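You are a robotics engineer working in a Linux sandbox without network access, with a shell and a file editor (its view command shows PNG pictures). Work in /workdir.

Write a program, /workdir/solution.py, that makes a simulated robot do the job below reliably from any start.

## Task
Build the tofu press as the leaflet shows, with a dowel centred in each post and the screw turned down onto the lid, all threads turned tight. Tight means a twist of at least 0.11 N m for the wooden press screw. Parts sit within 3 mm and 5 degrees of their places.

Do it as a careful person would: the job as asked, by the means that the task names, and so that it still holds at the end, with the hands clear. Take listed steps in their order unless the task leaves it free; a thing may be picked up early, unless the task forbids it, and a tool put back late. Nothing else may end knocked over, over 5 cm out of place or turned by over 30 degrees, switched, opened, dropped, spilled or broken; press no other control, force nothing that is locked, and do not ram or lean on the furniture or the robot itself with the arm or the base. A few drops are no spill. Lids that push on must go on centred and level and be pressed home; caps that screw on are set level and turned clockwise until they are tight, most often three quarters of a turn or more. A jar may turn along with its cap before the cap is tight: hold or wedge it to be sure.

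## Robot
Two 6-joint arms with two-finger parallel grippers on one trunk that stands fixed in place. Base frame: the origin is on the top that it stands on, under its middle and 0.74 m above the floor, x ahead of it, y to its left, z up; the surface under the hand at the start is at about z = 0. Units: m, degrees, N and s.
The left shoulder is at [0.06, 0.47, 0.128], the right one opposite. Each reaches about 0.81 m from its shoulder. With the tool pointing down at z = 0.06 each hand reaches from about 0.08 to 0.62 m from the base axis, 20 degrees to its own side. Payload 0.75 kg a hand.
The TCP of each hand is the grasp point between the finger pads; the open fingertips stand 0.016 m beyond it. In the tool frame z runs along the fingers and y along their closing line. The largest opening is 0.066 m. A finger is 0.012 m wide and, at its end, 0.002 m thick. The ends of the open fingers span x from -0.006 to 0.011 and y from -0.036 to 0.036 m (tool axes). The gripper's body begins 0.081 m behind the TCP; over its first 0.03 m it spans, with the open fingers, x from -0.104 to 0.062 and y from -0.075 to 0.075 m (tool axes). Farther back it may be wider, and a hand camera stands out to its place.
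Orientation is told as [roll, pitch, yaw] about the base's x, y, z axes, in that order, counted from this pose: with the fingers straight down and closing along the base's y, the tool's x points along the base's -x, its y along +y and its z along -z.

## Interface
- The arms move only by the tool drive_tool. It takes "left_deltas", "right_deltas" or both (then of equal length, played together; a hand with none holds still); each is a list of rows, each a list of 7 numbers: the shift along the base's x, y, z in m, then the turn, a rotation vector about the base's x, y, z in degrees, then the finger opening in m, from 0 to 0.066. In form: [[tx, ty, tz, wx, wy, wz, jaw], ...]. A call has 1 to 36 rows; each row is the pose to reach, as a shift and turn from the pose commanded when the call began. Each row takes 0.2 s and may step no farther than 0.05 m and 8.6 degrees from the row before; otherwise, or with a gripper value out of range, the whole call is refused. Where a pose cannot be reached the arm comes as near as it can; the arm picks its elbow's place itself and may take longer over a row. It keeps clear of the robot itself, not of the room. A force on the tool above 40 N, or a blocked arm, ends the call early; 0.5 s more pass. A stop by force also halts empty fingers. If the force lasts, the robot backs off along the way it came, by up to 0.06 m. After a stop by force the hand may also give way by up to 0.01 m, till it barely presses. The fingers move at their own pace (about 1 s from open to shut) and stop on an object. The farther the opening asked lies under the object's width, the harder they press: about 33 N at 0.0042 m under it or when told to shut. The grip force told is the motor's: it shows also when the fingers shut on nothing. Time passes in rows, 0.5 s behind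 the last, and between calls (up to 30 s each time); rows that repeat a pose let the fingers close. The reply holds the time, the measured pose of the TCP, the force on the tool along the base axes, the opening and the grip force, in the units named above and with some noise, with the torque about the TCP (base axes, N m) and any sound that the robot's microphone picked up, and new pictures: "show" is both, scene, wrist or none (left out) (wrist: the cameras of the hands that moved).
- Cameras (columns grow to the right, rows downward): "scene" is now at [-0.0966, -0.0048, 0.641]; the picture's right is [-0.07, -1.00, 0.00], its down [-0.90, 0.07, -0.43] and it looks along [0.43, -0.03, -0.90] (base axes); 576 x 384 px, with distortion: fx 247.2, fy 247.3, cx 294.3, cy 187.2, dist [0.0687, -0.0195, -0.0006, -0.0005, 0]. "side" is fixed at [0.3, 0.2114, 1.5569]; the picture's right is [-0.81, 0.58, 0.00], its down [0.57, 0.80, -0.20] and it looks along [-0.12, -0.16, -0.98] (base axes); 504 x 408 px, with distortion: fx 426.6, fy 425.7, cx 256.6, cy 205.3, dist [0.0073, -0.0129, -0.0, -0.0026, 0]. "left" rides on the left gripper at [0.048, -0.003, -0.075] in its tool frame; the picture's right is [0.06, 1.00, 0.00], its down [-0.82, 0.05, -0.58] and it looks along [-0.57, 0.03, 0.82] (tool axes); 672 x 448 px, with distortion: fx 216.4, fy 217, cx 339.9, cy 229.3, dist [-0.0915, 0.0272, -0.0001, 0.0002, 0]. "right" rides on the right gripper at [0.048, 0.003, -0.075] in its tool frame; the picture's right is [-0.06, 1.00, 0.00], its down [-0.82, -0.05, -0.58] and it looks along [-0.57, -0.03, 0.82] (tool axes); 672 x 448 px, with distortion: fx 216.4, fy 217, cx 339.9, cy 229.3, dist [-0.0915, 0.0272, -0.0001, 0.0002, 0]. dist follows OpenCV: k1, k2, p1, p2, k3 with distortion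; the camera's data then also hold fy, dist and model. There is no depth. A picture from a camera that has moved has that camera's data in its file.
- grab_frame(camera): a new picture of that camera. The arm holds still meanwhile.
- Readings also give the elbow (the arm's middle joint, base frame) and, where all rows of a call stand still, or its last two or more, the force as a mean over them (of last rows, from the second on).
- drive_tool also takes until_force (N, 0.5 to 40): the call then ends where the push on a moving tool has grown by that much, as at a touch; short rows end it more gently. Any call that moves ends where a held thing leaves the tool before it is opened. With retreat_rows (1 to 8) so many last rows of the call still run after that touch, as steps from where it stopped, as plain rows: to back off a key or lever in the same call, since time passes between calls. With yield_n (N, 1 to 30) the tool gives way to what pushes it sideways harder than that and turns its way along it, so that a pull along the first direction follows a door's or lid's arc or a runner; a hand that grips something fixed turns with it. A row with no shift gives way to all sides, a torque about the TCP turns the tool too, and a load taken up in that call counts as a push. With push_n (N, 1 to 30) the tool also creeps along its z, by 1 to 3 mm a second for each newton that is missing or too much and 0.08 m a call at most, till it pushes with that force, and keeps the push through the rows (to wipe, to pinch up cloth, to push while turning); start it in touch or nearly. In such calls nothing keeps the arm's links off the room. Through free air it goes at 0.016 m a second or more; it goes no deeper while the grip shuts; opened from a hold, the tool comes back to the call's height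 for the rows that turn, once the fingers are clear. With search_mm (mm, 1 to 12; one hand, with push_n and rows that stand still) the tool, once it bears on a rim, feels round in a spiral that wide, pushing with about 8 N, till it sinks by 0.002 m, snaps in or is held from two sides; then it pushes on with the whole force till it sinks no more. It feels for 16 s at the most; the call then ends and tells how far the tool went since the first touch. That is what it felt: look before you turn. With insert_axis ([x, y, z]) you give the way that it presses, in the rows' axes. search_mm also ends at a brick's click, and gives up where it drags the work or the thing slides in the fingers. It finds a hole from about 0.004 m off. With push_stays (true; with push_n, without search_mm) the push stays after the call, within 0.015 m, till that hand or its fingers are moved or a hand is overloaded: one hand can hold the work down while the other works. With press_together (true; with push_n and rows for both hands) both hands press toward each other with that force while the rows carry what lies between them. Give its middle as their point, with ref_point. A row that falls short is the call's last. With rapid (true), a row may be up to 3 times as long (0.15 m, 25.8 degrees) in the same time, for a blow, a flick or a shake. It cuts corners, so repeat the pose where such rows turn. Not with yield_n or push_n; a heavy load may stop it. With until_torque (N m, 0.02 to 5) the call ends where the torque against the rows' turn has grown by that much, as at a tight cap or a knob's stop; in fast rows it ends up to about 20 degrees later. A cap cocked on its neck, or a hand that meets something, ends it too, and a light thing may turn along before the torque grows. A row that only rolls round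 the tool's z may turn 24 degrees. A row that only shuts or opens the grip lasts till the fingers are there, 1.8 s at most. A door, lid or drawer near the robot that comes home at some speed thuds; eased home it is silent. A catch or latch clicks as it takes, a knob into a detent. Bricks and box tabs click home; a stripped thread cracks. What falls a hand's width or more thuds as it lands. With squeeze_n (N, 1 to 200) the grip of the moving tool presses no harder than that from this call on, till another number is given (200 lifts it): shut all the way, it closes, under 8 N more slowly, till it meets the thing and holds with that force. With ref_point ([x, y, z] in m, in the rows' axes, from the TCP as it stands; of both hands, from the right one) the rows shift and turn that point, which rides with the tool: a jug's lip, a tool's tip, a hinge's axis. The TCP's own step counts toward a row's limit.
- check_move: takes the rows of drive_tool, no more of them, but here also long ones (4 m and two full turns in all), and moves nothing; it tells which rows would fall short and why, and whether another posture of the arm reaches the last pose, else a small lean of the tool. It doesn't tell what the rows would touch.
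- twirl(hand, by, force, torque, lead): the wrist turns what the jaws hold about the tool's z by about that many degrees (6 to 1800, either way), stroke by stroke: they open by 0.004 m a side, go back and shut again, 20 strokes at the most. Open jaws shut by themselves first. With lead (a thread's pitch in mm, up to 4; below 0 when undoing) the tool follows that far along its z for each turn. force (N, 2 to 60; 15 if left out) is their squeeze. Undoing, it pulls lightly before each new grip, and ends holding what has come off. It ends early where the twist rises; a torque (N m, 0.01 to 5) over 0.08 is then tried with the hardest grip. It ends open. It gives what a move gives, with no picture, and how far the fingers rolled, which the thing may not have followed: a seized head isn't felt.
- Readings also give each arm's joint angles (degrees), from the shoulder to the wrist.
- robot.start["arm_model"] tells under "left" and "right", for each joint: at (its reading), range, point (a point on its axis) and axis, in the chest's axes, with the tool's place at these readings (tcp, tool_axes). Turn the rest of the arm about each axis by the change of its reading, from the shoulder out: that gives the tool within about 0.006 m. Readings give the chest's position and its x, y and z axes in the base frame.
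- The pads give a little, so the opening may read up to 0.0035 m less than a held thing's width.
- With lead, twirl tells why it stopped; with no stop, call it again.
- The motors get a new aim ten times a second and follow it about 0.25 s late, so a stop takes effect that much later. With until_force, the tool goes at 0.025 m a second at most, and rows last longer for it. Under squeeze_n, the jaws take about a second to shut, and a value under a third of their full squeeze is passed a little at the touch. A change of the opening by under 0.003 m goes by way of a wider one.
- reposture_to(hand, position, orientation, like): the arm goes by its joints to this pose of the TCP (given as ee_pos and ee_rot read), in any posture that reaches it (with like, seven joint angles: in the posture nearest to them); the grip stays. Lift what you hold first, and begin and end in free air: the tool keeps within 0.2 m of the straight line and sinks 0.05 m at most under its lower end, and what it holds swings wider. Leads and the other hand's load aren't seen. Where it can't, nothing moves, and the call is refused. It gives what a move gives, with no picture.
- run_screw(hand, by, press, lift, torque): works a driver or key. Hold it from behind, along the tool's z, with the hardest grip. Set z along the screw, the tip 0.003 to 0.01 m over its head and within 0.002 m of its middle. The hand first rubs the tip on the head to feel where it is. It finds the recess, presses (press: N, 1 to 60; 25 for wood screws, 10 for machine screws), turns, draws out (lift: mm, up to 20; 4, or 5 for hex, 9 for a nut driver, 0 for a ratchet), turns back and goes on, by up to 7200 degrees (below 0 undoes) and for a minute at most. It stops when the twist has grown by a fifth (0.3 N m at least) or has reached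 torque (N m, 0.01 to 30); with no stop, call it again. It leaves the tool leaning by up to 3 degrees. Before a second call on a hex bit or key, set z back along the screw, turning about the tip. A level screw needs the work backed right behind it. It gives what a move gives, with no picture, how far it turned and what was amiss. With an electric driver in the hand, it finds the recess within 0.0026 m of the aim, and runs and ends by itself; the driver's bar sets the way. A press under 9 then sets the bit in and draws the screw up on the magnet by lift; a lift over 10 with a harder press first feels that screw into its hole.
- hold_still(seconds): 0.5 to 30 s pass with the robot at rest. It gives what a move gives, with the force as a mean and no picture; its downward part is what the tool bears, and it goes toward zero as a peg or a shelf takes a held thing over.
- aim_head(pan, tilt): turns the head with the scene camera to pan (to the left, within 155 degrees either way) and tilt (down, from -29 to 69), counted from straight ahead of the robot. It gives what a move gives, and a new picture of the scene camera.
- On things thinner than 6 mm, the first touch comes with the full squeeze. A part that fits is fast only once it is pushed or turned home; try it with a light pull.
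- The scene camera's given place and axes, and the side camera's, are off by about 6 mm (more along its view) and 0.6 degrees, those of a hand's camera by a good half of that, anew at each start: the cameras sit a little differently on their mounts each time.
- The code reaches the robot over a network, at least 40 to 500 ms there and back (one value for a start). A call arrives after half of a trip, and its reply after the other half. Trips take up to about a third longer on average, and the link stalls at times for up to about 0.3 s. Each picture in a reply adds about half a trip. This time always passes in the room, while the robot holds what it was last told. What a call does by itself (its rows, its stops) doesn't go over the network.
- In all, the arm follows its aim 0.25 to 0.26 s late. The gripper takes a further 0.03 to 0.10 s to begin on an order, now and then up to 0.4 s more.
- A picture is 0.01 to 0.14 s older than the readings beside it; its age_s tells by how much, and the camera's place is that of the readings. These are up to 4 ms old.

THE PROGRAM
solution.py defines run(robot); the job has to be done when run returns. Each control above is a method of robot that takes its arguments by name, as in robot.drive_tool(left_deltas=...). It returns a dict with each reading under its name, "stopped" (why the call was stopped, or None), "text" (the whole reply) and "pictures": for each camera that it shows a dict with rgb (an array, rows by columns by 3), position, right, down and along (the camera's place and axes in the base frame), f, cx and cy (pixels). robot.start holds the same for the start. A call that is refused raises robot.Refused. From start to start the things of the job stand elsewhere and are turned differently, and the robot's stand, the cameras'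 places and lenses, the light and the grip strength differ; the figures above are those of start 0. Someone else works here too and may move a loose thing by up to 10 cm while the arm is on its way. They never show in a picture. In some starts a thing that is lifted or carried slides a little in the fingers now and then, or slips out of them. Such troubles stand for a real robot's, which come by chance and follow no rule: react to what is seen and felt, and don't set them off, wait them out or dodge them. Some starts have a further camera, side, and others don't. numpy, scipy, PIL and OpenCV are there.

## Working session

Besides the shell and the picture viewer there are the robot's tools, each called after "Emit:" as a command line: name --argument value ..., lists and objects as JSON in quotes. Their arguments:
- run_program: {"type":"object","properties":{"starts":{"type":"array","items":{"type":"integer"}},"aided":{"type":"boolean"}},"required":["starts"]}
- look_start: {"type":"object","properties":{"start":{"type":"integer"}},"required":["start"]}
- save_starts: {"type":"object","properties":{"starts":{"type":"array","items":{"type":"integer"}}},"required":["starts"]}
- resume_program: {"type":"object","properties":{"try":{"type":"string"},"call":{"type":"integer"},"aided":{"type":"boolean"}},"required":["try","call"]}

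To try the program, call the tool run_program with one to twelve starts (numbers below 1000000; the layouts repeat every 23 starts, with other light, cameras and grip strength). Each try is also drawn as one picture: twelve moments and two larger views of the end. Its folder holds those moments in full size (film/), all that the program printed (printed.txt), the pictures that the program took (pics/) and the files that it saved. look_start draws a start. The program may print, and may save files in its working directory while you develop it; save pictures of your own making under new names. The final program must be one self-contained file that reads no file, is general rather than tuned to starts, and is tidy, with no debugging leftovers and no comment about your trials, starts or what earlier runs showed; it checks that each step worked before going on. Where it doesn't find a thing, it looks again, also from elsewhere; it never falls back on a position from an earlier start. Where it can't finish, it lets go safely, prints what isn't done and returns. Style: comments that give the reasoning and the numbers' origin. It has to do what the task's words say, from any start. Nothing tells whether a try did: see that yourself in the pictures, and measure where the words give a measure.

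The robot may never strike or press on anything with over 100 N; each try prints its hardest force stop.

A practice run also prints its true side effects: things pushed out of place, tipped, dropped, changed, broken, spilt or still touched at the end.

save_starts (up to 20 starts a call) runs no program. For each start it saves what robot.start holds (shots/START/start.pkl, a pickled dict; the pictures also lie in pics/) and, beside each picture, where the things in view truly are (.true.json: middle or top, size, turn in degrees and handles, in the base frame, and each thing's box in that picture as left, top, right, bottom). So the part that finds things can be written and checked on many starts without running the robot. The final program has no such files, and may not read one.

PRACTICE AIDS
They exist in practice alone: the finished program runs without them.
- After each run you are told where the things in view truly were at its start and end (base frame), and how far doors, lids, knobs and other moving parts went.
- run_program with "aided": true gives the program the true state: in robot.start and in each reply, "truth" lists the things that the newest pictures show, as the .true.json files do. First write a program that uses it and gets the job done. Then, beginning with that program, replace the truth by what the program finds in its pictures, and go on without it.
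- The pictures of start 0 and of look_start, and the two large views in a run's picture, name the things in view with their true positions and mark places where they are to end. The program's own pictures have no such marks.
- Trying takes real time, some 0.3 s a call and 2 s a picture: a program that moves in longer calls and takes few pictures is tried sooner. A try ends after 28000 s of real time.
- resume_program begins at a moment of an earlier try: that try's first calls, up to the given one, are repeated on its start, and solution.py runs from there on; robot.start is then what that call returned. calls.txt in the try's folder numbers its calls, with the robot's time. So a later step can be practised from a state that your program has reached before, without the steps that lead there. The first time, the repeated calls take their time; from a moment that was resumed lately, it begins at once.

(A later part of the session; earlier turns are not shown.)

```bash
cd /workdir && cat dev/p4_arm.py dev/x8.py dev/dbg.py
```

```text
# ---------------------------------------------------------------- the arms

# Link lengths and the bend of the upper arm, worked out from robot.start["arm_model"].
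UPPER, FORE, WRIST, CRANK = 0.30594, 0.3, 0.1997, math.atan2(0.06, 0.3)
FLANGE = np.array([[0, 0, 1.0], [0, 1, 0], [-1, 0, 0]])
DOWN = np.diag([-1.0, 1, -1])
# The joint ranges, less room for the friction lead; the wrist stays bent, away from its singular pose.
LOWEST = np.array([-150, -75, 28, -150, 12, -168]) * DEG
HIGHEST = np.array([150, 65, 168, 150, 121, 168]) * DEG
OPEN = 0.066


def spin(axis, angles):
    """Rotation matrices about one of the base's axes, for an array of angles."""
    K, angles = skew(axis), np.asarray(angles)[..., None, None]
    return np.eye(3) + np.sin(angles) * K + (1 - np.cos(angles)) * (K @ K)


def forward(shoulder, q):
    """The tool's pose, the elbow and the wrist for joint angles (any leading dimensions)."""
    waist = spin(Z, q[..., 0])
    elbow = shoulder + UPPER * (waist @ spin(Y, q[..., 1] + CRANK))[..., 2]
    fore = waist @ spin(Y, q[..., 1] + q[..., 2] - math.pi / 2)
    wrist = elbow + FORE * fore[..., 0]
    T = np.zeros(q.shape[:-1] + (4, 4))
    T[..., :3, :3] = fore @ spin(X, q[..., 3]) @ spin(Y, q[..., 4]) @ spin(X, q[..., 5]) @ FLANGE
    T[..., :3, 3], T[..., 3, 3] = wrist + WRIST * T[..., :3, 2], 1
    return T, elbow, wrist


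def inverse(shoulder, T):
    """The joint angles, elbow up. Beyond reach the arm comes out straight, which is outside the range above."""
    w = T[..., :3, 3] - WRIST * T[..., :3, 2] - shoulder
    d = np.linalg.norm(w, axis=-1)
    rise = np.arccos(np.clip((UPPER ** 2 + d * d - FORE ** 2) / (2 * UPPER * d), -1, 1))
    bend = np.arccos(np.clip((d * d - UPPER ** 2 - FORE ** 2) / (2 * UPPER * FORE), -1, 1))
    waist = np.arctan2(w[..., 1], w[..., 0])
    lean = np.arctan2(np.hypot(w[..., 0], w[..., 1]), w[..., 2]) - rise - CRANK
    fore = spin(Z, waist) @ spin(Y, lean + bend + CRANK - math.pi / 2)
    M = np.swapaxes(fore, -1, -2) @ T[..., :3, :3] @ FLANGE.T
    return np.stack([waist, lean, bend + CRANK, np.arctan2(M[..., 1, 0], -M[..., 2, 0]),
                     np.arccos(np.clip(M[..., 0, 0], -1, 1)), np.arctan2(M[..., 0, 1], M[..., 0, 2])], -1)


def leeway(q):
    """How far the joint that is nearest to the end of its range is from it."""
    return np.minimum(q - LOWEST, HIGHEST - q).min(-1)


def moments(q):
    """The weight's moments about the joints in N m, with about 0.9 kg each in upper arm, forearm and hand."""
    q = q * [0, 1, 1, 1, 1, 1]
    T, elbow, wrist = forward(np.zeros(3), q)
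    hand = 0.09 * T[..., :3, 2]
    fore = (wrist - elbow) / FORE
    twist = np.cross(hand, -Z)
    about_elbow = 1.5 * (wrist - elbow)[..., 0] + hand[..., 0]
    pitch_axis = np.cross(fore, hand) / (np.linalg.norm(np.cross(fore, hand), axis=-1, keepdims=True) + 1e-9)
    return 9 * np.stack([0 * about_elbow, about_elbow + 2.5 * elbow[..., 0], about_elbow, (twist * fore).sum(-1),
                         (twist * pitch_axis).sum(-1), 0 * about_elbow], -1)


# How far the joints are from their readings: a fixed offset (degrees) and a sag (degrees per N m of weight).
OFFSET_SPREAD = np.array([1, 0.8, 0.8, 2.5, 2, 2.5]) * DEG
USUAL_SAG = np.array([0, -0.05, -0.02, -0.15, -0.2, 0]) * DEG
SAG_SPREAD = np.array([0.001, 0.06, 0.15, 0.4, 0.5, 0.001]) * DEG


class Numbers:
    """Six numbers that a fit may change, together with what is believed of them beforehand."""

    def __init__(self, usual, deviations):
        self.body, self.usual, self.values, self.weight = self, usual, usual.copy(), np.diag(1 / deviations ** 2)

    def nudge(self, change):
        self.values = self.values + change

    def miss(self):
        return self.values - self.usual, [(self, np.eye(6))]


class Trouble(Exception):
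    """Something didn't go as planned."""


def eased(count):
    """Fractions of a move for its rows: it starts and ends at half speed, so the joints don't overshoot."""
    speeds = np.ones(count + 2)
    speeds[[0, -1]], speeds[-2] = 0.4, 0.7
    return np.cumsum(speeds) / speeds.sum()


def between(A, B, fractions):
    twist = gap(B, A)
    return np.array([nudged(A, twist * f) for f in fractions])


class Arm:
    """One arm. Joint angles are the ones read at the motors; poses are where the tool truly is, as far as known."""

    # Friction holds each joint this far behind its command, whichever way it goes (measured, degrees).
    LAG = np.array([0.1, 0.35, 0.35, 0.18, 0.25, 0.25]) * DEG
    # Weight makes a joint rest this far below its command, per N m.
    DROOP = 0.13 * DEG

    def __init__(self, robot, name):
        self.robot, self.name, self.side = robot, name, 1 if name == "left" else -1
        self.shoulder = np.array([0.0598, 0.47 * self.side, 0.1281])
        self.offsets, self.sag = Numbers(np.zeros(6), OFFSET_SPREAD), Numbers(USUAL_SAG, SAG_SPREAD)
        self.jaw, self.held, self.grasp, self.view = OPEN, None, None, None
        self.white, self.bias = np.zeros(2), np.zeros(6)
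        self.read(robot.start)
        self.command = self.aim = self.q
        self.mount = inv(forward(self.shoulder, self.q)[0]) @ View(robot.start["pictures"][name]).T

    def read(self, reply):
        rot = Rotation.from_euler("xyz", reply[self.name + "_ee_rot"], degrees=True).as_matrix() @ DOWN
        self.q = inverse(self.shoulder, pose(reply[self.name + "_ee_pos"], rot))
        self.width = reply[self.name + "_gripper_width"]

    def true_joints(self, q):
        return q + self.offsets.values + self.sag.values * moments(q)

    def tool_at(self, q):
        return forward(self.shoulder, self.true_joints(q))[0]

    @property
    def tool(self):
        return self.tool_at(self.q)

    def joints_for(self, T):
        wanted = inverse(self.shoulder, T) - self.offsets.values
        return wanted - self.sag.values * moments(wanted - self.sag.values * moments(wanted))

    def look(self):
        self.view = HandView(self, self.robot.grab_frame(camera=self.name)["pictures"][self.name])
        return self.view

    def send(self, commands):
        """Drives through commanded joint angles, one row each, or more where a step is longer than a row may be."""
        rows = [self.command]
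        for command in commands:
            last = rows[-1]
            step = gap(forward(self.shoulder, command)[0], forward(self.shoulder, last)[0])
            count = math.ceil(max(norm(step[:3]) / 0.044, norm(step[3:]) / (7.4 * DEG), 1))
            rows += [last + (command - last) * (k + 1) / count for k in range(count)]
        # 22 rows can't add up to half a turn, beyond which a rotation vector would flip.
        for first in range(1, len(rows), 22):
            start, poses = forward(self.shoulder, self.command)[0], forward(self.shoulder, np.array(rows[first:first + 22]))[0]
            deltas = [[*(gap(T, start) / [1, 1, 1, DEG, DEG, DEG]).tolist(), float(self.jaw)] for T in poses]
            reply = self.robot.drive_tool(**{self.name + "_deltas": deltas})
            self.read(reply)
            self.command = rows[first + len(poses) - 1]
            if reply["stopped"] or "out of reach" in reply["text"]:
                # The robot then takes where the tool is for its command.
                self.command = self.aim = self.q
                raise Trouble(f"the {self.name} hand stopped: {reply['stopped'] or 'out of reach'}")

    def follow(self, path, pressing=False):
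        """Moves along joint angles, leading each joint by as much as its weight and friction hold it back.

        While pressing, the path goes on from where the last one aimed, not from where the work holds the hand.
        """
        before, commands = self.aim if pressing else self.q, []
        lead = self.command - before + self.DROOP * moments(before)
        for q, load in zip(path, moments(path)):
            band = self.LAG + [0, 0.045 * DEG, 0, 0, 0, 0] * np.abs(load)
            way, most = np.sign(q - before) * (np.abs(q - before) > 0.03 * DEG), 1.3 * band + 0.25 * DEG
            # A joint that is already pulled harder keeps its lead, so that repeated tries add up.
            lead = np.where(way == 0, np.clip(lead, -most, most), way * np.clip(way * lead, 0.85 * band, most))
            before = np.where(way == 0, before, q)
            commands.append(q - self.DROOP * load + lead)
        self.aim = path[-1]
        self.send(commands)

    def path_to(self, T, pace=0.012, start=None):
        """Joint angles along a straight line, `pace` metres (and a degree for each 3 mm of that) apart."""
        start = self.tool if start is None else start
        twist = gap(T, start)
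        count = int(max(norm(twist[:3]), norm(twist[3:]) * 0.17) / pace)
        return self.joints_for(between(start, T, eased(count) if count else [1.0]))

    def line(self, T, pace=0.012, pressing=False):
        path = self.path_to(T, pace, self.tool_at(self.aim) if pressing else None)
        if leeway(path).min() < -4 * DEG or np.abs(np.diff(np.vstack([self.q, path]), axis=0)).max() > 25 * DEG:
            raise Trouble(f"the {self.name} arm can't go straight to where it should")
        self.follow(path, pressing)

    def swing(self, corners):
        """Goes by the joints through a few postures."""
        path, last = [], self.q
        for q in corners:
            poses = self.tool_at(np.linspace(last, q, 8))
            steps = np.array([gap(B, A) for A, B in zip(poses, poses[1:])])
            count = np.maximum(np.linalg.norm(steps[:, :3], axis=1) / 0.034, np.linalg.norm(steps[:, 3:], axis=1) / (6 * DEG))
            path += list(last + (q - last) * eased(math.ceil(count.sum()))[:, None])
            last = q
        self.follow(np.array(path))

    def relax(self):
        """Takes the load off the joints, so that the hand doesn't jump when it lets go."""
        self.aim = self.q
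        self.send([self.q - self.DROOP * moments(self.q)])

    def grip(self, opening):
        self.jaw = min(opening, OPEN)
        self.send([self.command] * 2)

    def resync(self):
        """Rows count from the commanded pose, which no reading tells; going to the pose just read makes it known."""
        T = forward(self.shoulder, self.q)[0]
        angles = Rotation.from_matrix(T[:3, :3] @ DOWN).as_euler("xyz", degrees=True)
        self.command = self.aim = self.q
        try:
            self.read(self.robot.reposture_to(hand=self.name, position=T[:3, 3].tolist(), orientation=angles.tolist()))
        except self.robot.Refused:
            self.command = self.q - self.DROOP * moments(self.q)
def screw_test(self, step, place, arm, eyes):
    part = arm.held
    def left():
        self.measure(arm, *eyes); log("  off", mm(gap(inv(self.goal(step, place)) @ part.T, np.eye(4))), truth(self, part), arm.width)
        return gap(self.goal(step, place), part.T)[:3] @ self.way_in(step, place)
    left(); self.steer(arm, self.goal(step, place, step.mouth + 0.007)); rest = left(); self.home_in(arm, self.goal(step, place, step.mouth + 0.004))
    for depth in (0.005, 0.01, 0.015, 0.02, 0.025, 0.03, 0.035):
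        self.steer(arm, self.goal(step, place, step.mouth - depth), 0.003); rest = left()
        if rest > step.mouth - depth + 0.004: break
    mark(self, 'inbore', step, place, arm)
    for k in range(3):
        r = self.robot.twirl(hand=arm.name, by=360, force=15, torque=0.15, lead=4); arm.read(r)
        log('TWIRL', r['text'].split('left_ee_pos')[0][-500:], r['text'][-500:], r['stopped'], arm.tool[:3, 3] * 1e3, arm.q / DEG, arm.width)
        v = arm.look(); eyes[0].look(); log([t for t in PX.last['truth'] if 'screw' in t['name']])
    raise Trouble('end of test')
Builder.screw_test = screw_test
def assemble(self):
    beam = self.kinds['beam'][0]; self.fixtures.append(Body(self.base.T, self.base.shape))
    sh = copy.copy(beam.shape); dz = (beam.T[2, 3] - 0.02) * Z
    for k in ('points', 'centres', 'skin', 'low', 'high'): setattr(sh, k, getattr(sh, k) + dz)
    self.base.shape, self.base.T = sh, shifted(beam.T, -dz); self.parts.remove(beam)
    step = STEPS[-1]; step.places = [pose(dz + 0.0188 * Z)]
    self.advance(step)
Builder.assemble = assemble


import pickle, time, os, traceback
np.set_printoptions(precision=2, suppress=True, linewidth=220)
class Proxy:
    def __init__(s, robot, n=0): s.__dict__.update(r=robot, n=n, t=0, start=robot.start, Refused=robot.Refused, last=None, seen={})
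    def __getattr__(s, name):
        def call(**kw):
            s.n += 1; o = getattr(s.r, name)(**kw); s.t = o.get('time_s', s.t); s.last = o
            if o.get('truth'): s.seen = {**{k: t for k, t in s.seen.items() if k[0] not in [x['name'] for x in o['truth']]}, **{(t['name'], i): t for i, t in enumerate(o['truth'])}}
            with open('replies.pkl', 'ab') as f: pickle.dump((s.n, name, {k: v for k, v in kw.items() if 'deltas' not in k}, {**o, 'pictures': {c: {**p, 'rgb': int(p['rgb'][::7, ::7, :3].sum())} for c, p in o.get('pictures', {}).items()}}), f)
            if o.get('stopped') or o.get('sound') or o.get('sounds'): log('   !', name, o.get('stopped'), o.get('sound'), o.get('sounds'))
            return o
        return call
PX = None; SHOWN = [0]
def log(*a):
    s = f'{PX.n} {PX.t:.0f}s ' + ' '.join(str(x) for x in a)
    with open('log.txt', 'a') as f: f.write(s + '\n')
def mm(t): return '[' + ' '.join(f'{x:.1f}' for x in t[:3] * 1e3) + ' | ' + ' '.join(f'{x:.1f}' for x in t[3:] / DEG) + ']'
def truth(job, part):
    things = PX.seen.values() if hasattr(PX, 'seen') else []
    b = [t for t in things if 'base' in t['name']]; own = [t for t in things if part.name.split()[-1] == t['name'].split()[-1] and part.name.split()[0] in t['name']]
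    if not b or not own: return ''
    B = pose(b[0]['centre'], b[0]['yaw'] * DEG * Z); B = B @ pose(rot=Z * math.pi * (B[:3, 0] @ job.base.T[:3, 0] < 0)); rel = (inv(job.base.T) @ part.T)[:3, 3]
    return 'err ' + str(np.round(min((rel - apply(inv(B), t['centre']) for t in own), key=norm) * 1e3, 1))
def show(tag, views, bodies):
    ims = []
    for v in views:
        im = v.rgb[..., ::-1]; im = cv2.convertScaleAbs(im, alpha=230 / np.percentile(im, 99)); im = cv2.resize(im, None, fx=1.5, fy=1.5, interpolation=cv2.INTER_CUBIC)
        for b in bodies:
            e = Edges(v, b, bodies, 2)
            if not len(e.index): continue
            for p, k in zip(e.pixels, e.match(0.9)[1] / e.share): cv2.circle(im, tuple(int(x) for x in ((p + 0.5) * 1.5 - 0.5) * 16), 14, (0, 255, 0) if k > 0.4 else (255, 0, 255), -1, cv2.LINE_AA, 4)
        ims.append(im)
    os.makedirs('ov', exist_ok=True); cv2.imwrite(f'ov/{PX.n:04d}_{tag}.jpg', np.hstack(ims), [1, 85])
_follow = Arm.follow
def follow(self, path, pressing=False):
    r = dict(n=PX.n, h=self.name, q0=self.q, c0=self.command, path=path[-3:], first=path[0], held=self.held and self.held.name, pressing=pressing); _follow(self, path, pressing); r.update(q=self.q, c=self.command)
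    with open('follow.pkl', 'ab') as f: pickle.dump(r, f)
Arm.follow = follow
class Pk(pickle.Pickler):
    def persistent_id(s, o):
        if o is PX: return 'robot'
        if isinstance(o, type) and o.__name__ in globals() and globals()[o.__name__] is o and o.__module__ == Pk.__module__: return 'c:' + o.__name__
        if isinstance(o, Step): return 's:' + o.name
        if isinstance(o, HandView): return 'none'
        for p in s.job.parts + [s.job.base]:
            if o is p.shape or o is p.grasps: return 'none'
class Un(pickle.Unpickler):
    def persistent_load(s, k): return None if k == 'none' else PX if k == 'robot' else globals()[k[2:]] if k[0] == 'c' else next(x for x in STEPS if x.name == k[2:])
def dump(job, file, *what):
    os.makedirs('st', exist_ok=True)
    with open(file, 'wb') as f: k = Pk(f); k.job = job; k.dump((job, *what))
def restore(file):
    job, tag, args = Un(open(file, 'rb')).load(); base, fresh = make_parts(); fresh['base'] = [base]; job.fixtures[0].shape = room_shape()
    for p in job.parts + [job.base]: p.shape, p.grasps, p.refits = fresh[p.name][0].shape, fresh[p.name][0].grasps, getattr(p, 'refits', 0)
    for a in job.arms:
        w, a.width = a.width, a.width if a.held else OPEN; a.view = HandView(a, pickle.load(open('/workdir/shots/0/start.pkl', 'rb'))['pictures'][a.name]); a.width = w
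    return job, tag, args
def mark(job, tag, *args):
    log('MARK', tag); dump(job, f'st/{PX.n}.pkl', tag, args)
def traced(name):
    f = getattr(Worker, name)
    def g(self, *a, **k):
        if PX.r is not None: dump(self, f'st/{"i" if name == "inspect" else "m"}{PX.n}.pkl', name, a)
        return f(self, *a, **k)
    setattr(Worker, name, g)
for _n in ('measure', 'spot', 'see_grip', 'inspect'): traced(_n)
def run(robot):
    global PX
    PX = Proxy(robot); t0 = time.process_time()
    try:
        if RESUME and robot.start['time_s'] > 1:
            PX.n = int(os.path.basename(RESUME)[:-4]); job, tag, args = restore(RESUME)
            if tag == 'carried': job.fit(*args)
        else: job = Builder(PX)
        job.build()
    except Exception:
        log(traceback.format_exc()[-900:])
    log('END cpu', round(time.process_time() - t0))
    print(*open('log.txt').read().splitlines()[-2:], sep='\n')
```

```bash
cd /workdir && cat dev/p7_plan.py
```

```text
# ---------------------------------------------------------------- planning

# Balls that cover the gripper in the tool's frame (x, y, z, radius in mm): the rail, the bracket opposite the camera,
# the camera and the motors. They follow the spans that are given for it and its looks in the pictures.
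HAND = np.array([(0, 52, -94, 24), (0, -52, -94, 24), (0, 22, -94, 28), (0, -22, -94, 28), (-48, 0, -106, 24),
                 (-82, 0, -104, 25), (48, 0, -78, 15), (38, 0, -102, 24), (0, 0, -135, 38), (0, 0, -180, 38)]) * 1e-3
FINGER_BALLS = np.array([(3.5, 1.5, 11.5, 4.5), (3, 3.5, 3, 6.5), (2, 6, -9, 10), (0, 11, -27, 15), (-3, 13, -52, 21),
                         (5, 28, -52, 16)]) * 1e-3
TIPS = np.array([0.0035, 0, 0.015])
BACK_OFF = 0.06


def balls(arm, q, opening):
    """The balls' middles and radii for postures; the fingers' come first."""
    T, elbow, wrist = forward(arm.shoulder, arm.true_joints(q))
    own = np.vstack([(FINGER_BALLS + [0, opening / 2, 0, 0]) * [1, k, 1, 1] for k in (-1, 1)] + [HAND])
    # The upper arm runs straight up to a corner, and from there 60 mm forward to the elbow.
    joints = arm.true_joints(q)
    upper = 0.3 * (spin(Z, joints[:, 0]) @ spin(Y, joints[:, 1]))[..., 2]
    links = [wrist + f * (elbow - wrist) for f in np.linspace(0, 1, 7)] + [arm.shoulder + f * upper for f in (1, 0.8, 0.6)]
    middles = np.concatenate([own[:, :3] @ np.swapaxes(T[:, :3, :3], 1, 2) + T[:, None, :3, 3], np.stack(links, 1)], 1)
    return middles, np.r_[own[:, 3], [0.036] * 6, 0.048, 0.04, 0.04, 0.04]


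def distance(points, radii, bodies, most=0.04):
    """For each row of balls, the least distance to the bodies, up to `most`."""
    least = np.full(points.shape[:-1], most)
    for body in bodies:
        local, shape = apply(inv(body.T), points), body.shape
        reach = np.broadcast_to(radii + shape.ROUND, least.shape)
        near = (np.maximum(local - shape.high, shape.low - local).max(-1) < most + reach)
        if near.any():
            least[near] = np.minimum(least[near], depth_in(shape, local[near]).min(-1) - reach[near])
    return least.min(-1)


def carried(shape, poses):
    return shape.skin @ np.swapaxes(poses[:, :3, :3], 1, 2) + poses[:, None, :3, 3]


class Grasp:
    """A way to hold a part: the tool's pose in the part's frame. Only a firm grasp will do for fitting the part."""

    def __init__(self, tips, closing, way, width, cost, firm, room):
        rot = np.c_[np.cross(closing, way), closing, way]
        self.T, self.width, self.cost, self.firm = pose(tips - rot @ TIPS, rot), width, cost, firm
        self.opening = min(width + 2 * room, OPEN)


def grasps(shape, closing, width, spots, tilts, firm=True, cost=0.0, room=9):
    """Grasps from above with the fingertips at the spots (mm), leaning by the tilts about the closing line."""
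    found = []
    for (rank, spot), tilt, sign in itertools.product(enumerate(spots), tilts, (1, -1)):
        grasp = Grasp(np.array(spot) * 1e-3, sign * closing, turn(closing * tilt * DEG) @ -Z, width * 1e-3,
                      cost + 0.15 * rank + firm * abs(tilt) / 100, firm, room * 1e-3)
        if distance(apply(grasp.T, HAND[:, :3]), HAND[:, 3], [Body(np.eye(4), shape)]) > 0.005:
            found.append(grasp)
    return found


class Part(Body):
    """A part of the press. `seat` is its pose in the base's frame once it is fitted, `grip` in the tool's while held."""

    def __init__(self, name, shape, ways):
        super().__init__(None, shape)
        self.name, self.grasps, self.seat, self.grip, self.place, self.refits = name, ways, None, None, np.eye(4), 0

    def level(self):
        """A dowel's roll about its axis can't be seen, so its z is counted as up."""
        if self.name == "dowel" and self.T is not None:
            axis = self.T[:3, 1]
            across = unit(np.cross(axis, Z))
            self.T = pose(self.T[:3, 3], np.c_[across, axis, np.cross(across, axis)])


def make_parts():
    """The base and the other parts, each kind under its name."""
    leans, around = (0, -15, 15, -30, 30, -45, 45), range(-135, 136, 15)
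    base, long, short, lid = base_shape(), long_shape(), short_shape(), lid_shape()
    post, beam, dowel, screw = post_shape(), beam_shape(), dowel_shape(), screw_shape()
    # The base is dragged by the strip between a groove and its side.
    strip = [(x, y, 16.5) for x in (0, -30, 30, -60, 60) for y in (-67.9, 67.9)]
    # Flat faces touch the pads only at the tips, so those go low on a side, near the edge that has to find its groove.
    low = [(0, 0, -3), (20, 0, -3), (-20, 0, -3)]
    # A side that lies flat is taken by the tab beyond a notch, and stood up by leaning the hand the other way.
    long_tabs, short_tabs = [(-72.85, 0, 17), (72.85, 0, 17)], [(-57.85, 0, -11), (57.85, 0, -11)]
    # The screw is turned by the wrist's last joint, so the two share their axis.
    coaxial = [Grasp(turn(a * Z) @ [-TIPS[0], 0, 0.023], turn(a * Z) @ Y, -Z, 0.0435, 0, True, 0.009) for a in np.arange(12) * 30 * DEG]
    # A post would swivel about the closing line when its foot is pushed in, unless that line runs along the push.
    kinds = {"long side": (long, 2, grasps(long, Y, 10, low, leans[:5]) + grasps(long, X, 14.3, long_tabs, around, False, room=2.2)),
             "short side": (short, 2, grasps(short, Y, 10, low, leans[:5]) + grasps(short, X, 14.3, short_tabs, around, False, room=2.2)),
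             "lid": (lid, 1, grasps(lid, X, 39.4, [(0, 0, 15)], leans) + grasps(lid, Y, 34.6, [(0, 0, 15)], leans)
                     + grasps(lid, X, 39.4, [(0, 0, 22)], around, False) + grasps(lid, Y, 34.6, [(0, 0, 22)], around, False)),
             "post": (post, 2, grasps(post, X, 26, [(0, 0, 42), (0, 0, 15)], leans + (-60, 60))
                      + grasps(post, X, 26, [(0, 0, 15), (0, 0, -25)], around, False)
                      + grasps(post, Y, 40, [(0, 0, 15), (0, 0, -10), (0, 0, -38), (0, 0, -75)], around, False)),
             "beam": (beam, 1, grasps(beam, Y, 44, [(0, 0, -9)], leans) + grasps(beam, Y, 44, [(0, 0, -5)], leans, cost=0.5, room=4)),
             "dowel": (dowel, 2, grasps(dowel, X, 10, [(0, y, -6) for y in (-8, 8, -30, 30)], leans, room=6)),
             "screw": (screw, 1, coaxial + sum((grasps(screw, turn(a * Z) @ Y, 43.5, [(0, 0, 26)], around, False)
                                                for a in np.arange(4) * math.pi / 4), []))}
    parts = {name: [Part(name, shape, ways) for _ in range(count)] for name, (shape, count, ways) in kinds.items()}
    return Part("base", base, grasps(base, Y, 34.3, strip, leans[:5], room=3.5)), parts


class Planner:
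    """Knows where everything is, and finds ways for the arms between it all."""

    def __init__(self, robot):
        self.arms = [Arm(robot, "left"), Arm(robot, "right")]
        self.base, self.kinds = make_parts()
        self.parts = sum(self.kinds.values(), [])
        self.fixtures, self.boards, self.leaflet = [Body(np.eye(4), room_shape())], [], None
        self.kept_free = []
        self.chance = np.random.default_rng(0)

    def solids(self, *without):
        return [body for body in self.fixtures + [self.base] + self.parts
                if body.T is not None and body not in without and not any(arm.held is body for arm in self.arms)]

    def loose(self):
        return [part for part in self.parts if part.seat is None]

    def clearance(self, arm, q, opening, without=(), load=False):
        """For each posture, how far the arm, and its load if asked, is from the table, the things and the other arm."""
        middles, radii = balls(arm, q, opening)
        solids, other = self.solids(*without), self.arms[arm is self.arms[0]]
        # The table counts for less, since its height is known better than anything else.
        least = np.minimum(distance(middles, radii, solids), (middles[..., 2] - radii).min(1) + 0.003)
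        theirs, their_radii = balls(other, other.q[None], other.jaw)
        points = [(middles, radii)]
        if load:
            skin = carried(arm.held.shape, arm.tool_at(q) @ arm.held.grip)
            least = np.minimum.reduce([least, distance(skin, 0.0, solids), skin[..., 2].min(1)])
            points.append((skin[:, ::5], 0.01))
        for spots, sizes in points:
            apart = np.linalg.norm(spots[:, :, None] - theirs[0], axis=-1) - their_radii
            least = np.minimum(least, (apart.min(2) - sizes).min(1) - 0.01)
        return least

    def route(self, arm, goal, margin=0.02):
        """Postures to swing through to the goal, straight if possible, else by way of one or two higher ones."""
        def room(*corners):
            legs = [np.linspace(a, b, 2 + int(np.abs(b - a).max() / (2.5 * DEG))) for a, b in zip(corners, corners[1:])]
            q = np.vstack(legs)
            # Close to either end, the way needn't be wider than that end is.
            places = arm.tool_at(q)[:, :3, 3]
            wanted = np.minimum.reduce([np.full(len(q), margin)] + [
                at - 0.002 + 0.2 * np.linalg.norm(places - place, axis=1) for at, place in zip(ends, ends_at)])
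            return all((self.clearance(arm, q[k::4], arm.jaw, load=load) >= wanted[k::4]).all() for k in range(min(4, len(q))))

        load = arm.held is not None
        ends = self.clearance(arm, np.array([arm.q, goal]), arm.jaw, load=load)
        ends_at = arm.tool_at(np.array([arm.q, goal]))[:, :3, 3]
        if room(arm.q, goal):
            return [goal]
        ways = []
        for k in range(400):
            fractions = np.sort(self.chance.uniform(-0.1, 1.1, 1 + k % 2).clip(0, 1))
            corners = arm.q + fractions[:, None] * (goal - arm.q) + self.chance.normal(size=(len(fractions), 6)) * k / 15 * DEG
            # Leaning the upper arm back and opening the elbow raises the hand.
            corners += self.chance.uniform(0.1, 1) * np.array([0, -20, -12, 0, 25, 0]) * DEG * (0.5 + k / 200)
            corners = np.clip(corners, LOWEST, HIGHEST)
            ways.append((np.abs(np.diff(np.vstack([arm.q, corners, goal]), axis=0))[:, :5].sum(), list(corners) + [goal]))
        for _, corners in sorted(ways, key=lambda way: way[0]):
            if room(arm.q, *corners):
                return corners
        raise Trouble(f"the {arm.name} arm has no free way")

    def rate(self, arm, ways, poses, part, back=BACK_OFF):
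        """How well each grasp suits a part that passes through the poses, the hand coming or going at the last one.

        The rating is from 0 to 2, for room in the joints and around the hand, or -inf where it can't be done.
        """
        tools = np.array([[T @ way.T for T in poses] + [poses[-1] @ way.T @ pose(-f * back * Z) for f in (0.5, 1)]
                          for way in ways])
        q = arm.joints_for(tools)
        slack = np.where(np.abs(q - q[:, :1]).max((1, 2)) < 70 * DEG, leeway(q).min(1), -1)
        rating = np.full(len(ways), -np.inf)
        for opening in {way.opening for way in ways}:
            index = np.flatnonzero((slack > 1 * DEG) & [way.opening == opening for way in ways])
            if len(index):
                room = self.clearance(arm, q[index].reshape(-1, 6), opening, [part]).reshape(len(index), -1).min(1)
                merit = np.sqrt(np.minimum(slack[index] / (20 * DEG), 1)) + np.sqrt(np.clip(room / 0.015, 0, 1))
                rating[index] = np.where(room > 0.001, merit, -np.inf)
        return rating

    def lift_for(self, part, T):
        """The way a part comes free from where it lies: straight up, or aslant from under something."""
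        solids, skin = self.solids(part, *self.boards), carried(part.shape, T[None])
        at_rest = distance(skin, 0.0, solids)[0]
        lifts = [0.04 * Z] + [0.05 * turn(a * Z) @ unit([1, 0, rise]) for rise in (1, 0.4) for a in np.arange(8) * math.pi / 4]
        rooms = [distance(skin + np.linspace(0.1, 1, 6)[:, None, None] * lift, 0.0, solids) for lift in lifts]
        merits = [(room.min() > min(at_rest, 0.003) - 0.002) * min(room[-1], 0.012) + 0.002 * (k == 0) for k, room in enumerate(rooms)]
        return lifts[int(np.argmax(merits))]

    def rate_resting(self, arm, ways, part, T, lift=0.04 * Z):
        return self.rate(arm, ways, [shifted(T, lift), T], part)

    def direct(self, parts, paths):
        """The best (rating, part, arm, grasp, path) that takes one of the parts to the end of one of the paths."""
        best = (-np.inf,)
        for part, arm in itertools.product(parts, self.arms):
            ways = [way for way in part.grasps if way.firm]
            here = self.rate_resting(arm, ways, part, part.T, self.lift_for(part, part.T)) - [way.cost for way in ways]
            for path in paths if here.max() > -np.inf else ():
                rating = here + 1.5 * self.rate(arm, ways, path, part)
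                best = max(best, (rating.max(), part, arm, ways[rating.argmax()], path), key=lambda plan: plan[0])
        return best if best[0] > -np.inf else None

    def free_spots(self, part, stance):
        """Poses in which the part would rest clear of everything, on the table or wholly on a board, in random order."""
        solids, foot = self.solids(part, *self.boards), -apply(pose(rot=stance), part.shape.skin)[:, 2].min()
        for margin in np.linspace(0.04, 0.015, 40):
            draws = self.chance.uniform((0.05, -0.56, -math.pi), (0.6, 0.56, math.pi), (200, 3))
            poses = np.array([pose([x, y, foot], turn(yaw * Z) @ stance) for x, y, yaw in draws])
            skins = carried(part.shape, poses)
            good = (skins[..., 0].min(1) > -0.03) & (np.abs(skins[..., 1]).max(1) < 0.58)
            for bodies, least in ((self.kept_free, 0.012), (solids, margin)):
                good[good] = distance(skins[good], 0.0, bodies, 0.05) > least
            for T, skin in zip(poses[good], skins[good, None]):
                if distance(skin, 0.0, self.boards)[0] > 0.01:
                    yield T
                for board in self.boards:
                    if (np.abs(apply(inv(board.T), skin[0])[:, :2]) < (0.143, 0.123)).all():
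                        if distance(skin + 0.021 * Z, 0.0, [board])[0] > 0.01:
                            yield shifted(T, 0.01 * Z)

    def stopover(self, part, paths):
        """The best (rating, part, arm, grasp, path) that sets the part down where it can be taken on from.

        Where none is found, it is set down as it lies, somewhere with more room around it.
        """
        lift = self.lift_for(part, part.T)
        here = {arm: self.rate_resting(arm, part.grasps, part, part.T, lift) - [way.cost for way in part.grasps] for arm in self.arms}
        firm = [way for way in part.grasps if way.firm]
        there = {arm: np.max([self.rate(arm, firm, path, part) for path in paths], 0) - [way.cost for way in firm]
                 for arm in self.arms}
        up = np.eye(3)[np.abs(part.T[2, :3]).argmax()]
        up = up * np.sign(part.T[2, :3] @ up)
        lying = turn(unit(np.cross(up, Z)) * math.pi / 2) if abs(up[2]) < 1 else turn(X * math.pi * (up[2] < 0))
        for stance, onward in ((np.eye(3), True), (lying, False)):
            plans = []
            for T in itertools.islice(self.free_spots(part, stance), 250):
                for arm in self.arms:
                    index = np.flatnonzero(here[arm] > -np.inf)
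                    if not len(index):
                        continue
                    rating = here[arm][index] + self.rate_resting(arm, [part.grasps[k] for k in index], part, T)
                    if rating.max() == -np.inf:
                        continue
                    if onward:
                        then = max((there[other] + self.rate_resting(other, firm, part, T)).max() for other in self.arms)
                    else:
                        then = np.isfinite(self.rate_resting(arm, part.grasps, part, T)).sum() / 10
                    rating += then - 2 * norm(T[:3, 3] - part.T[:3, 3])
                    if then > -np.inf:
                        plans.append((rating.max(), part, arm, part.grasps[index[rating.argmax()]], [shifted(T, 0.04 * Z), T]))
                if len(plans) >= 25:
                    break
            if plans:
                return max(plans, key=lambda plan: plan[0])
        return None

    def choose_site(self):
        """Where to build. Only near (0.25, 0) do both arms reach all of the press, the right one with its fingers
        upright as the screw needs; lengthwise along x, the posts' ways in lie between the boards."""
        lanes = block_shape(((-130, 130), (-85, 85), (5, 30)), ((-168, 168), (-24, 24), (5, 160)))
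        sites = sorted(itertools.product(np.arange(0.23, 0.3, 0.005), np.arange(-0.06, 0.08, 0.005), np.arange(-20, 21, 4) * DEG),
                       key=lambda site: norm(np.subtract(site, (0.25, -0.005, 0)) * (1, 1, 0.08)))
        for x, y, yaw in sites:
            if distance(carried(lanes, pose([x, y, 0], yaw * Z)[None]), 0.0, self.fixtures)[0] > 0.008:
                return pose([x, y, 0.02], yaw * Z)
        raise Trouble("there is no room to build in")

    def base_ways(self, site):
        """Poses along which the base could slide to the site past the fixed things, shortest way first."""
        start = np.r_[self.base.T[:2, 3], yaw_of(self.base.T)]
        turn_by = (yaw_of(site) - start[2] + math.pi / 2) % math.pi - math.pi / 2
        ways = []
        for by, k in itertools.product((turn_by, turn_by - math.copysign(math.pi, turn_by)), range(40)):
            end = np.r_[site[:2, 3], start[2] + by]
            via = start + (end - start) * self.chance.uniform(0, 1, 3) + self.chance.normal(size=3) * (0.02, 0.02, 0)
            corners = [start, via if k else (start + end) / 2, end]
            lengths = [norm((b - a) * (1, 1, 0.15)) for a, b in zip(corners, corners[1:])]
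            steps = np.vstack([np.linspace(a, b, 2 + int(n / 0.01))[1:] for a, b, n in zip(corners, corners[1:], lengths)])
            ways.append((sum(lengths), np.array([pose([x, y, 0.02], yaw * Z) for x, y, yaw in np.vstack([start, steps])])))
        for _, poses in sorted(ways, key=lambda way: way[0]):
            if not self.in_the_way(poses, self.fixtures, 0.008):
                yield poses

    def in_the_way(self, poses, bodies, margin):
        """The bodies that the sliding base would come near, or nearer than it is."""
        skin = carried(self.base.shape, poses)
        skin = skin[:, (np.abs(self.base.shape.skin[:, :2]) > (0.12, 0.075)).any(1)]
        rooms = [(body, distance(skin, 0.0, [body])) for body in bodies]
        return [body for body, room in rooms if room.min() < min(margin, room[0] - 0.001)]

    def drag_plan(self, poses):
        """The (arm, grasp, poses) that take the base farthest along a way in one hold."""
        best = (0,)
        for arm, way in itertools.product(self.arms, self.base.grasps):
            start = self.rate_resting(arm, [way], self.base, poses[0], 0 * Z)[0]
            if start == -np.inf:
                continue
            q = arm.joints_for(poses @ way.T)
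            good = (leeway(q) > 3 * DEG) & (self.clearance(arm, q, way.opening, [self.base]) > 0.008)
            good[1:] &= np.abs(np.diff(q, axis=0)).max(1) < 20 * DEG
            count = int(np.argmin(np.r_[good, False]))
            if count > 1:
                end = self.rate_resting(arm, [way], self.base, poses[count - 1], 0 * Z)[0]
                best = max(best, (10 * count / len(poses) + start + end - way.cost, arm, way, poses[:count]), key=lambda plan: plan[0])
        return best[1:] or None
```

```bash
cd /workdir && cat dev/p1_geom.py dev/p2_parts.py
```

```text
import copy
import itertools
import math

import cv2
import numpy as np
from scipy import ndimage
from scipy.spatial import cKDTree
from scipy.spatial.transform import Rotation

cv2.setNumThreads(1)
DEG = math.pi / 180
X, Y, Z = np.eye(3)


# ---------------------------------------------------------------- poses
# A pose is a 4 x 4 matrix; a twist is [shift, rotation vector] in m and rad.

def turn(vector):
    return cv2.Rodrigues(np.asarray(vector, float))[0]


def turn_of(matrix):
    return Rotation.from_matrix(matrix).as_rotvec()


def pose(place=(0, 0, 0), rot=(0, 0, 0)):
    """A pose from a place and either a rotation vector or a rotation matrix."""
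    out = np.eye(4)
    out[:3, :3] = turn(rot) if np.ndim(rot) == 1 else rot
    out[:3, 3] = place
    return out


def inv(T):
    return pose(-T[:3, :3].T @ T[:3, 3], T[:3, :3].T)


def apply(T, points):
    return np.asarray(points, float) @ T[:3, :3].T + T[:3, 3]


def shifted(T, shift):
    return pose(T[:3, 3] + shift, T[:3, :3])


def nudged(T, twist):
    """T shifted, and turned about its own origin, along the outer frame's axes."""
    return pose(T[:3, 3] + twist[:3], turn(twist[3:]) @ T[:3, :3])


def gap(A, B):
    """The twist that nudges B onto A."""
    return np.r_[A[:3, 3] - B[:3, 3], turn_of(A[:3, :3] @ B[:3, :3].T)]


def skew(v):
    return np.array([[0, -v[2], v[1]], [v[2], 0, -v[0]], [-v[1], v[0], 0]])


def norm(v):
    return float(np.linalg.norm(v))


def unit(v):
    return np.asarray(v, float) / (norm(v) + 1e-12)


def yaw_of(T):
    return math.atan2(T[1, 0], T[0, 0])


def spread(mm, degrees):
    """Six standard deviations from millimetres and degrees (one value or three each)."""
    return np.r_[np.broadcast_to(mm, 3) * 1e-3, np.broadcast_to(degrees, 3) * DEG]


# ---------------------------------------------------------------- shapes

def rectangle(half_u, half_v, u=0.0, v=0.0):
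    return [(u - half_u, v - half_v), (u + half_u, v - half_v), (u + half_u, v + half_v), (u - half_u, v + half_v)]


def circle(radius, u=0.0, v=0.0, corners=20):
    return [(u + radius * math.cos(a), v + radius * math.sin(a)) for a in np.arange(corners) * 2 * math.pi / corners]


def mirrored(half):
    """A closed outline from its right half, given from bottom to top."""
    return list(half) + [(-u, v) for u, v in half[::-1]]


class Shape:
    """A part as the cameras see it (points on its edges) and as a solid (boxes). Given in mm, kept in m."""

    SPACING = 3.5
    # How far a round part stands out from its boxes, in m.
    ROUND = 0.0
    PLANES = {"z": np.eye(3), "y": np.array([X, Z, -Y]), "x": np.array([Y, Z, X])}

    def __init__(self):
        self.lines, self.solids = [], []

    def outline(self, corners, axis, level, side, hole=False):
        """The rim of a face that looks along +axis or -axis (side); the corners run anticlockwise."""
        frame = self.PLANES[axis]
        for a, b in zip(corners, corners[1:] + corners[:1]):
            out = unit([b[1] - a[1], a[0] - b[0], 0]) * (-1 if hole else 1)
            face = np.array([0, 0, side]) @ frame
            self.lines.append((np.r_[a, level] @ frame, np.r_[b, level] @ frame, face,
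                               face if hole else out @ frame, False))

    def walls(self, corners, axis, low, high, hole=False, smooth=False):
        """The upright edges of a prism. On a round one only those that make its silhouette count."""
        frame = self.PLANES[axis]
        for a, b, c in zip(corners[-1:] + corners[:-1], corners, corners[1:] + corners[:1]):
            n1, n2 = (unit([q[1] - p[1], p[0] - q[0], 0]) @ frame * (-1 if hole else 1) for p, q in ((a, b), (b, c)))
            self.lines.append((np.r_[b, low] @ frame, np.r_[b, high] @ frame, n1, n2, smooth or n1 @ n2 > 0.9))

    def prism(self, corners, axis, low, high, smooth=False):
        self.outline(corners, axis, high, 1)
        self.outline(corners, axis, low, -1)
        self.walls(corners, axis, low, high, smooth=smooth)

    def box(self, x, y, z, colour):
        self.solids.append((x, y, z, colour))

    def finish(self, *stances):
        """Stances are the turns from upright, in degrees about x and y, in which the part can also lie."""
        self.stances = [np.array([*tip, 0]) * DEG for tip in ((0, 0),) + stances]
        rows = []
        for a, b, n1, n2, smooth in self.lines:
            count = max(1, round(norm(b - a) / self.SPACING))
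            rows += [np.r_[(a + (b - a) * (k + 0.5) / count) * 1e-3, unit(b - a), n1, n2, smooth] for k in range(count)]
        rows = np.array(rows)
        self.points, self.tangents, self.normal_a, self.normal_b = (rows[:, k:k + 3] for k in (0, 3, 6, 9))
        self.smooth, self.size = rows[:, 12] > 0, np.abs(self.points).max(0)
        spans = np.array([s[:3] for s in self.solids], float) * 1e-3
        self.centres, self.halves = spans.mean(2), np.abs(spans[..., 1] - spans[..., 0]) / 2
        # Points on the edges and faces that stand for the part when it is carried past other things.
        faces = [centre + half * spot for centre, half in zip(self.centres, self.halves)
                 for spot in itertools.product(*(np.linspace(-1, 1, 2 + int(h / 0.008)) for h in np.minimum(half, 0.15)))
                 if np.abs(spot).max() == 1]
        skin = np.vstack([self.points, faces])
        self.skin = skin[np.unique(np.rint(skin / 0.009), axis=0, return_index=True)[1]]
        self.low, self.high = (self.centres - self.halves).min(0), (self.centres + self.halves).max(0)
        self.bulk = np.average(self.centres, axis=0, weights=self.halves.prod(1))
        self.colours = np.array([s[3] for s in self.solids])
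        return self


# ---------------------------------------------------------------- the parts
# Sizes in mm, measured in close pictures of the parts. Each origin is the middle of the part's bounding box,
# and z is up when the part sits in the finished press.

PALE, YELLOW, RED, BROWN, BLUE, TABLE, PAPER, UNKNOWN = range(8)


def base_shape():
    s = Shape()
    end = [(130, -85), (130, -15), (126.5, -11.5), (98.6, -11.5), (98.6, 11.5), (126.5, 11.5), (130, 15), (130, 85)]
    s.prism(end + [(-u, -v) for u, v in end], "z", 2.2, 20)
    s.box((-98.6, 98.6), (-14, 14), (2.2, 20), PALE)
    for k in (-1, 1):
        s.outline(rectangle(80.75, 5.7, 0, k * 45.05), "z", 20, 1, hole=True)
        runner = rectangle(127, 12, 0, k * 68)
        s.outline(runner, "z", -20, -1)
        s.walls(runner, "z", -20, 2.2)
        s.box((-127, 127), (k * 56, k * 80), (-20, 2.2), BROWN)
        s.box((-130, 130), (k * 13, k * 85), (2.2, 20), PALE)
    for u, v in itertools.product(range(-40, 41, 20), (-24, 0, 24)):
        s.outline(circle(2.2, u, v, 8), "z", 20, 1, hole=True)
    return s.finish()


def long_shape():
    s = Shape()
    s.prism(mirrored([(78, -30), (80, -28), (80, 30), (65.7, 30), (65.7, 2.2), (54.3, 2.2), (54.3, 30)]), "y", -5, 5)
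    s.box((-80, 80), (-5, 5), (-29.5, 2.2), YELLOW)
    s.box((-54.3, 54.3), (-5, 5), (1, 30), YELLOW)
    for k in (-1, 1):
        s.box((k * 65.7, k * 80), (-5, 5), (1, 30), YELLOW)
        for u, v in itertools.product((-36, -12, 12, 36), (-12, 8)):
            s.outline(circle(1.8, u, v, 8), "y", k * 5, k, hole=True)
    return s.finish((90, 0), (-90, 0), (180, 0))


def short_shape():
    s = Shape()
    s.prism(mirrored([(37.3, -27.5), (39.3, -24), (39.3, 0.4), (50.7, 0.4), (50.7, -24), (52.7, -27.5), (65, -27.5),
                      (65, 27.5)]), "y", -5, 5)
    s.box((-65, 65), (-5, 5), (0.4, 27.5), RED)
    s.box((-39.3, 39.3), (-5, 5), (-27, 1.4), RED)
    for k in (-1, 1):
        s.box((k * 50.7, k * 65), (-5, 5), (-27, 1.4), RED)
        for u, v in itertools.product((-22, 0, 22), (-14.5, 5.5)):
            s.outline(circle(1.8, u, v, 8), "y", k * 5, k, hole=True)
    return s.finish((90, 0), (-90, 0), (180, 0))


def lid_shape():
    s = Shape()
    s.prism(mirrored([(51.5, -38.5), (53.5, -36.5), (53.5, 36.5), (51.5, 38.5)]), "z", -37.5, -25.5)
    s.prism(rectangle(19.7, 17.3), "z", -25.5, 37.5)
    s.box((-52.5, 52.5), (-37.5, 37.5), (-37.5, -25.5), YELLOW)
    s.box((-19.7, 19.7), (-17.3, 17.3), (-25.5, 37.5), PALE)
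    for u, v in itertools.product((-38, 38), (-22, 0, 22)):
        s.outline(circle(1.8, u, v, 8), "z", -25.5, 1, hole=True)
    return s.finish((90, 0), (-90, 0), (0, 90), (0, -90), (180, 0))


def post_shape():
    s = Shape()
    s.prism(mirrored([(20, -82), (20, -69), (11, -66.5), (11, -48.2), (20, -48.2), (20, 32), (10, 32), (10, 78.5),
                      (8, 82)]), "x", -13, 13)
    for k in (-1, 1):
        s.outline(circle(6.5, 0, 59.5, 16), "y", k * 10, k, hole=True)
    for half, low, high in ((20, -82, -69), (11, -70, -47), (20, -48.2, 32), (10, 31, 81)):
        s.box((-13, 13), (-half, half), (low, high), PALE)
    return s.finish((90, 0), (-90, 0), (0, 90), (0, -90), (60, 0), (-60, 0), (0, 60), (0, -60))


def beam_shape():
    s = Shape()
    corner = [(134 + 6 * math.sin(a), -16 - 6 * math.cos(a)) for a in np.arange(5) * math.pi / 8]
    s.prism(mirrored(corner + [(u, -v) for u, v in corner[::-1]]), "z", -15, 5, smooth=True)
    for k in (-1, 1):
        s.outline(rectangle(13.75, 10.75, k * 112.1), "z", 5, 1, hole=True)
        s.outline(rectangle(13.75, 10.75, k * 112.1), "z", -15, -1, hole=True)
    s.outline(circle(12.6, corners=24), "z", -15, -1, hole=True)
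    s.prism(circle(22, corners=32), "z", 5, 13, smooth=True)
    s.outline(circle(12.6, corners=24), "z", 15, 1, hole=True)
    s.box((-138, 138), (-22, 22), (-15, 5), RED)
    s.box((-15, 15), (-15, 15), (5, 11), PALE)
    return s.finish((90, 0), (-90, 0), (180, 0))


def dowel_shape():
    s = Shape()
    s.ROUND = 0.002
    s.walls(circle(6), "y", -35.5, 35.5, smooth=True)
    for k in (-1, 1):
        s.outline(circle(4.7, corners=12), "y", k * 37, k)
    s.box((-4.2, 4.2), (-36, 36), (-4.2, 4.2), BROWN)
    return s.finish()


def screw_shape():
    s = Shape()
    s.ROUND = 0.007
    angles = np.arange(36) * 10 * DEG
    radii = 20.7 + 1.3 * np.cos(6 * angles)
    s.prism(list(zip(radii * np.cos(angles), radii * np.sin(angles))), "z", 17, 36, smooth=True)
    s.outline(circle(11.6), "z", -39, -1)
    s.walls(circle(11.6), "z", -39, 17, smooth=True)
    s.box((-14, 14), (-14, 14), (17, 39), PALE)
    s.box((-7.5, 7.5), (-7.5, 7.5), (-39, 17), PALE)
    return s.finish((80, 0), (-80, 0), (180, 0))


def leaflet_shape():
    """An A3 sheet that leans back by 30 degrees on a stand; the origin is under the middle of its lower edge."""
    s = Shape()
    corners = [np.array(corner) for corner in ((0, -210, 6.5), (0, 210, 6.5), (148, 210, 264), (148, -210, 264))]
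    s.lines = [(a, b, unit([-0.87, 0, 0.5]), unit([0.87, 0, -0.5]), False) for a, b in zip(corners, np.roll(corners, 1, 0))]
    s.box((0, 195), (-210, 210), (0, 5), PAPER)
    for step in np.arange(20) / 20:
        s.box((148 * step + 1, 148 * step + 12), (-210, 210), (258 * step, 258 * step + 13), PAPER)
    return s.finish()


def block_shape(*boxes):
    """Something that is only kept clear of, not looked for."""
    s = Shape()
    s.outline(rectangle(1, 1), "z", 0, 1)
    for box in boxes:
        s.box(*box, BLUE)
    return s.finish()


def rack_board_shape():
    """The left board with its four racks; the origin is on its top, and x points to the robot's right."""
    return block_shape(((-150, 150), (-130, 130), (-10, 0)),
                       *(((-103, -22), (y - 12, y + 12), (0, 14)) for y in (-90, -30, 30, 90)))


def cradle_board_shape():
    """The right board with two ribs, four cradles, a round socket and two square ones."""
    return block_shape(((-150, 150), (-130, 130), (-10, 0)), ((-104, -66), (66, 104), (0, 26)),
                       *(((x - 4, x + 4), (-122, -78), (0, 13)) for x in (-70, 70)),
                       *(((x - 13, x + 13), (y - 4, y + 4), (0, 17)) for x in (-100, -30) for y in (-37, 8)),
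                       *(((x - 21, x + 21), (60, 114), (0, 14)) for x in (38, 118)))


def room_shape():
    """In the robot's frame: the wall on its left, its trunk with the trunk's foot, and the arms' feet."""
    return block_shape(((-400, 900), (610, 700), (0, 900)), ((-150, 25), (-25, 25), (0, 900)), ((-50, 50), (-50, 50), (0, 70)),
                       *(((-100, 160), (y - 100, y + 100), (0, 15)) for y in (-470, 470)),
                       *(((-100, 130), (y - 70, y + 70), (0, 80)) for y in (-470, 470)),
                       *(((-100, 105), (y - 55, y + 55), (0, 150)) for y in (-470, 470)))


# Corners of one finger in the tool's frame, y counted from the pad outwards, triangulated from the hand's pictures.
FINGER = dict(tip=(8.48, 0.3, 15.54), back=(-1.53, 0.05, 14.67), root=(-25.06, 6.61, -50.88), strut=(6.82, 3.91, -24.91),
              knee=(10.54, 6.06, -44.21), heel=(18.31, 6.98, -52.25), foot=(14.9, 7.48, -56.32),
              sole=(-4.88, 7.23, -56.45), flank=(16.55, 20.27, -25.95))
FINGER_EDGES = ("tip", "back"), ("back", "root"), ("strut", "knee"), ("knee", "heel"), ("foot", "sole"), ("tip", "flank")
# Two hulls that cover a finger and its carriage in the picture.
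FINGER_HULLS = (list(FINGER.values()) + [(20, 27, -37), (-30, 8, -62)],
                [(20, 27, -37), (22, 50, -40), (20, 80, -47), (-5, 75, -65), (-30, 8, -62), (20, 6, -66)])


def fingers_shape(opening):
    s = Shape()
    s.SPACING = 1.2
    for k in (-1, 1):
        face = unit([0.5, -0.3 * k, -0.8])
        for edge in FINGER_EDGES:
            a, b = ((np.array(FINGER[name]) + [0, 500 * opening, 0]) * [1, k, 1] for name in edge)
            s.lines.append((a, b, face, -face, False))
    s.box((0, 1), (0, 1), (0, 1), BROWN)
    return s.finish()
```

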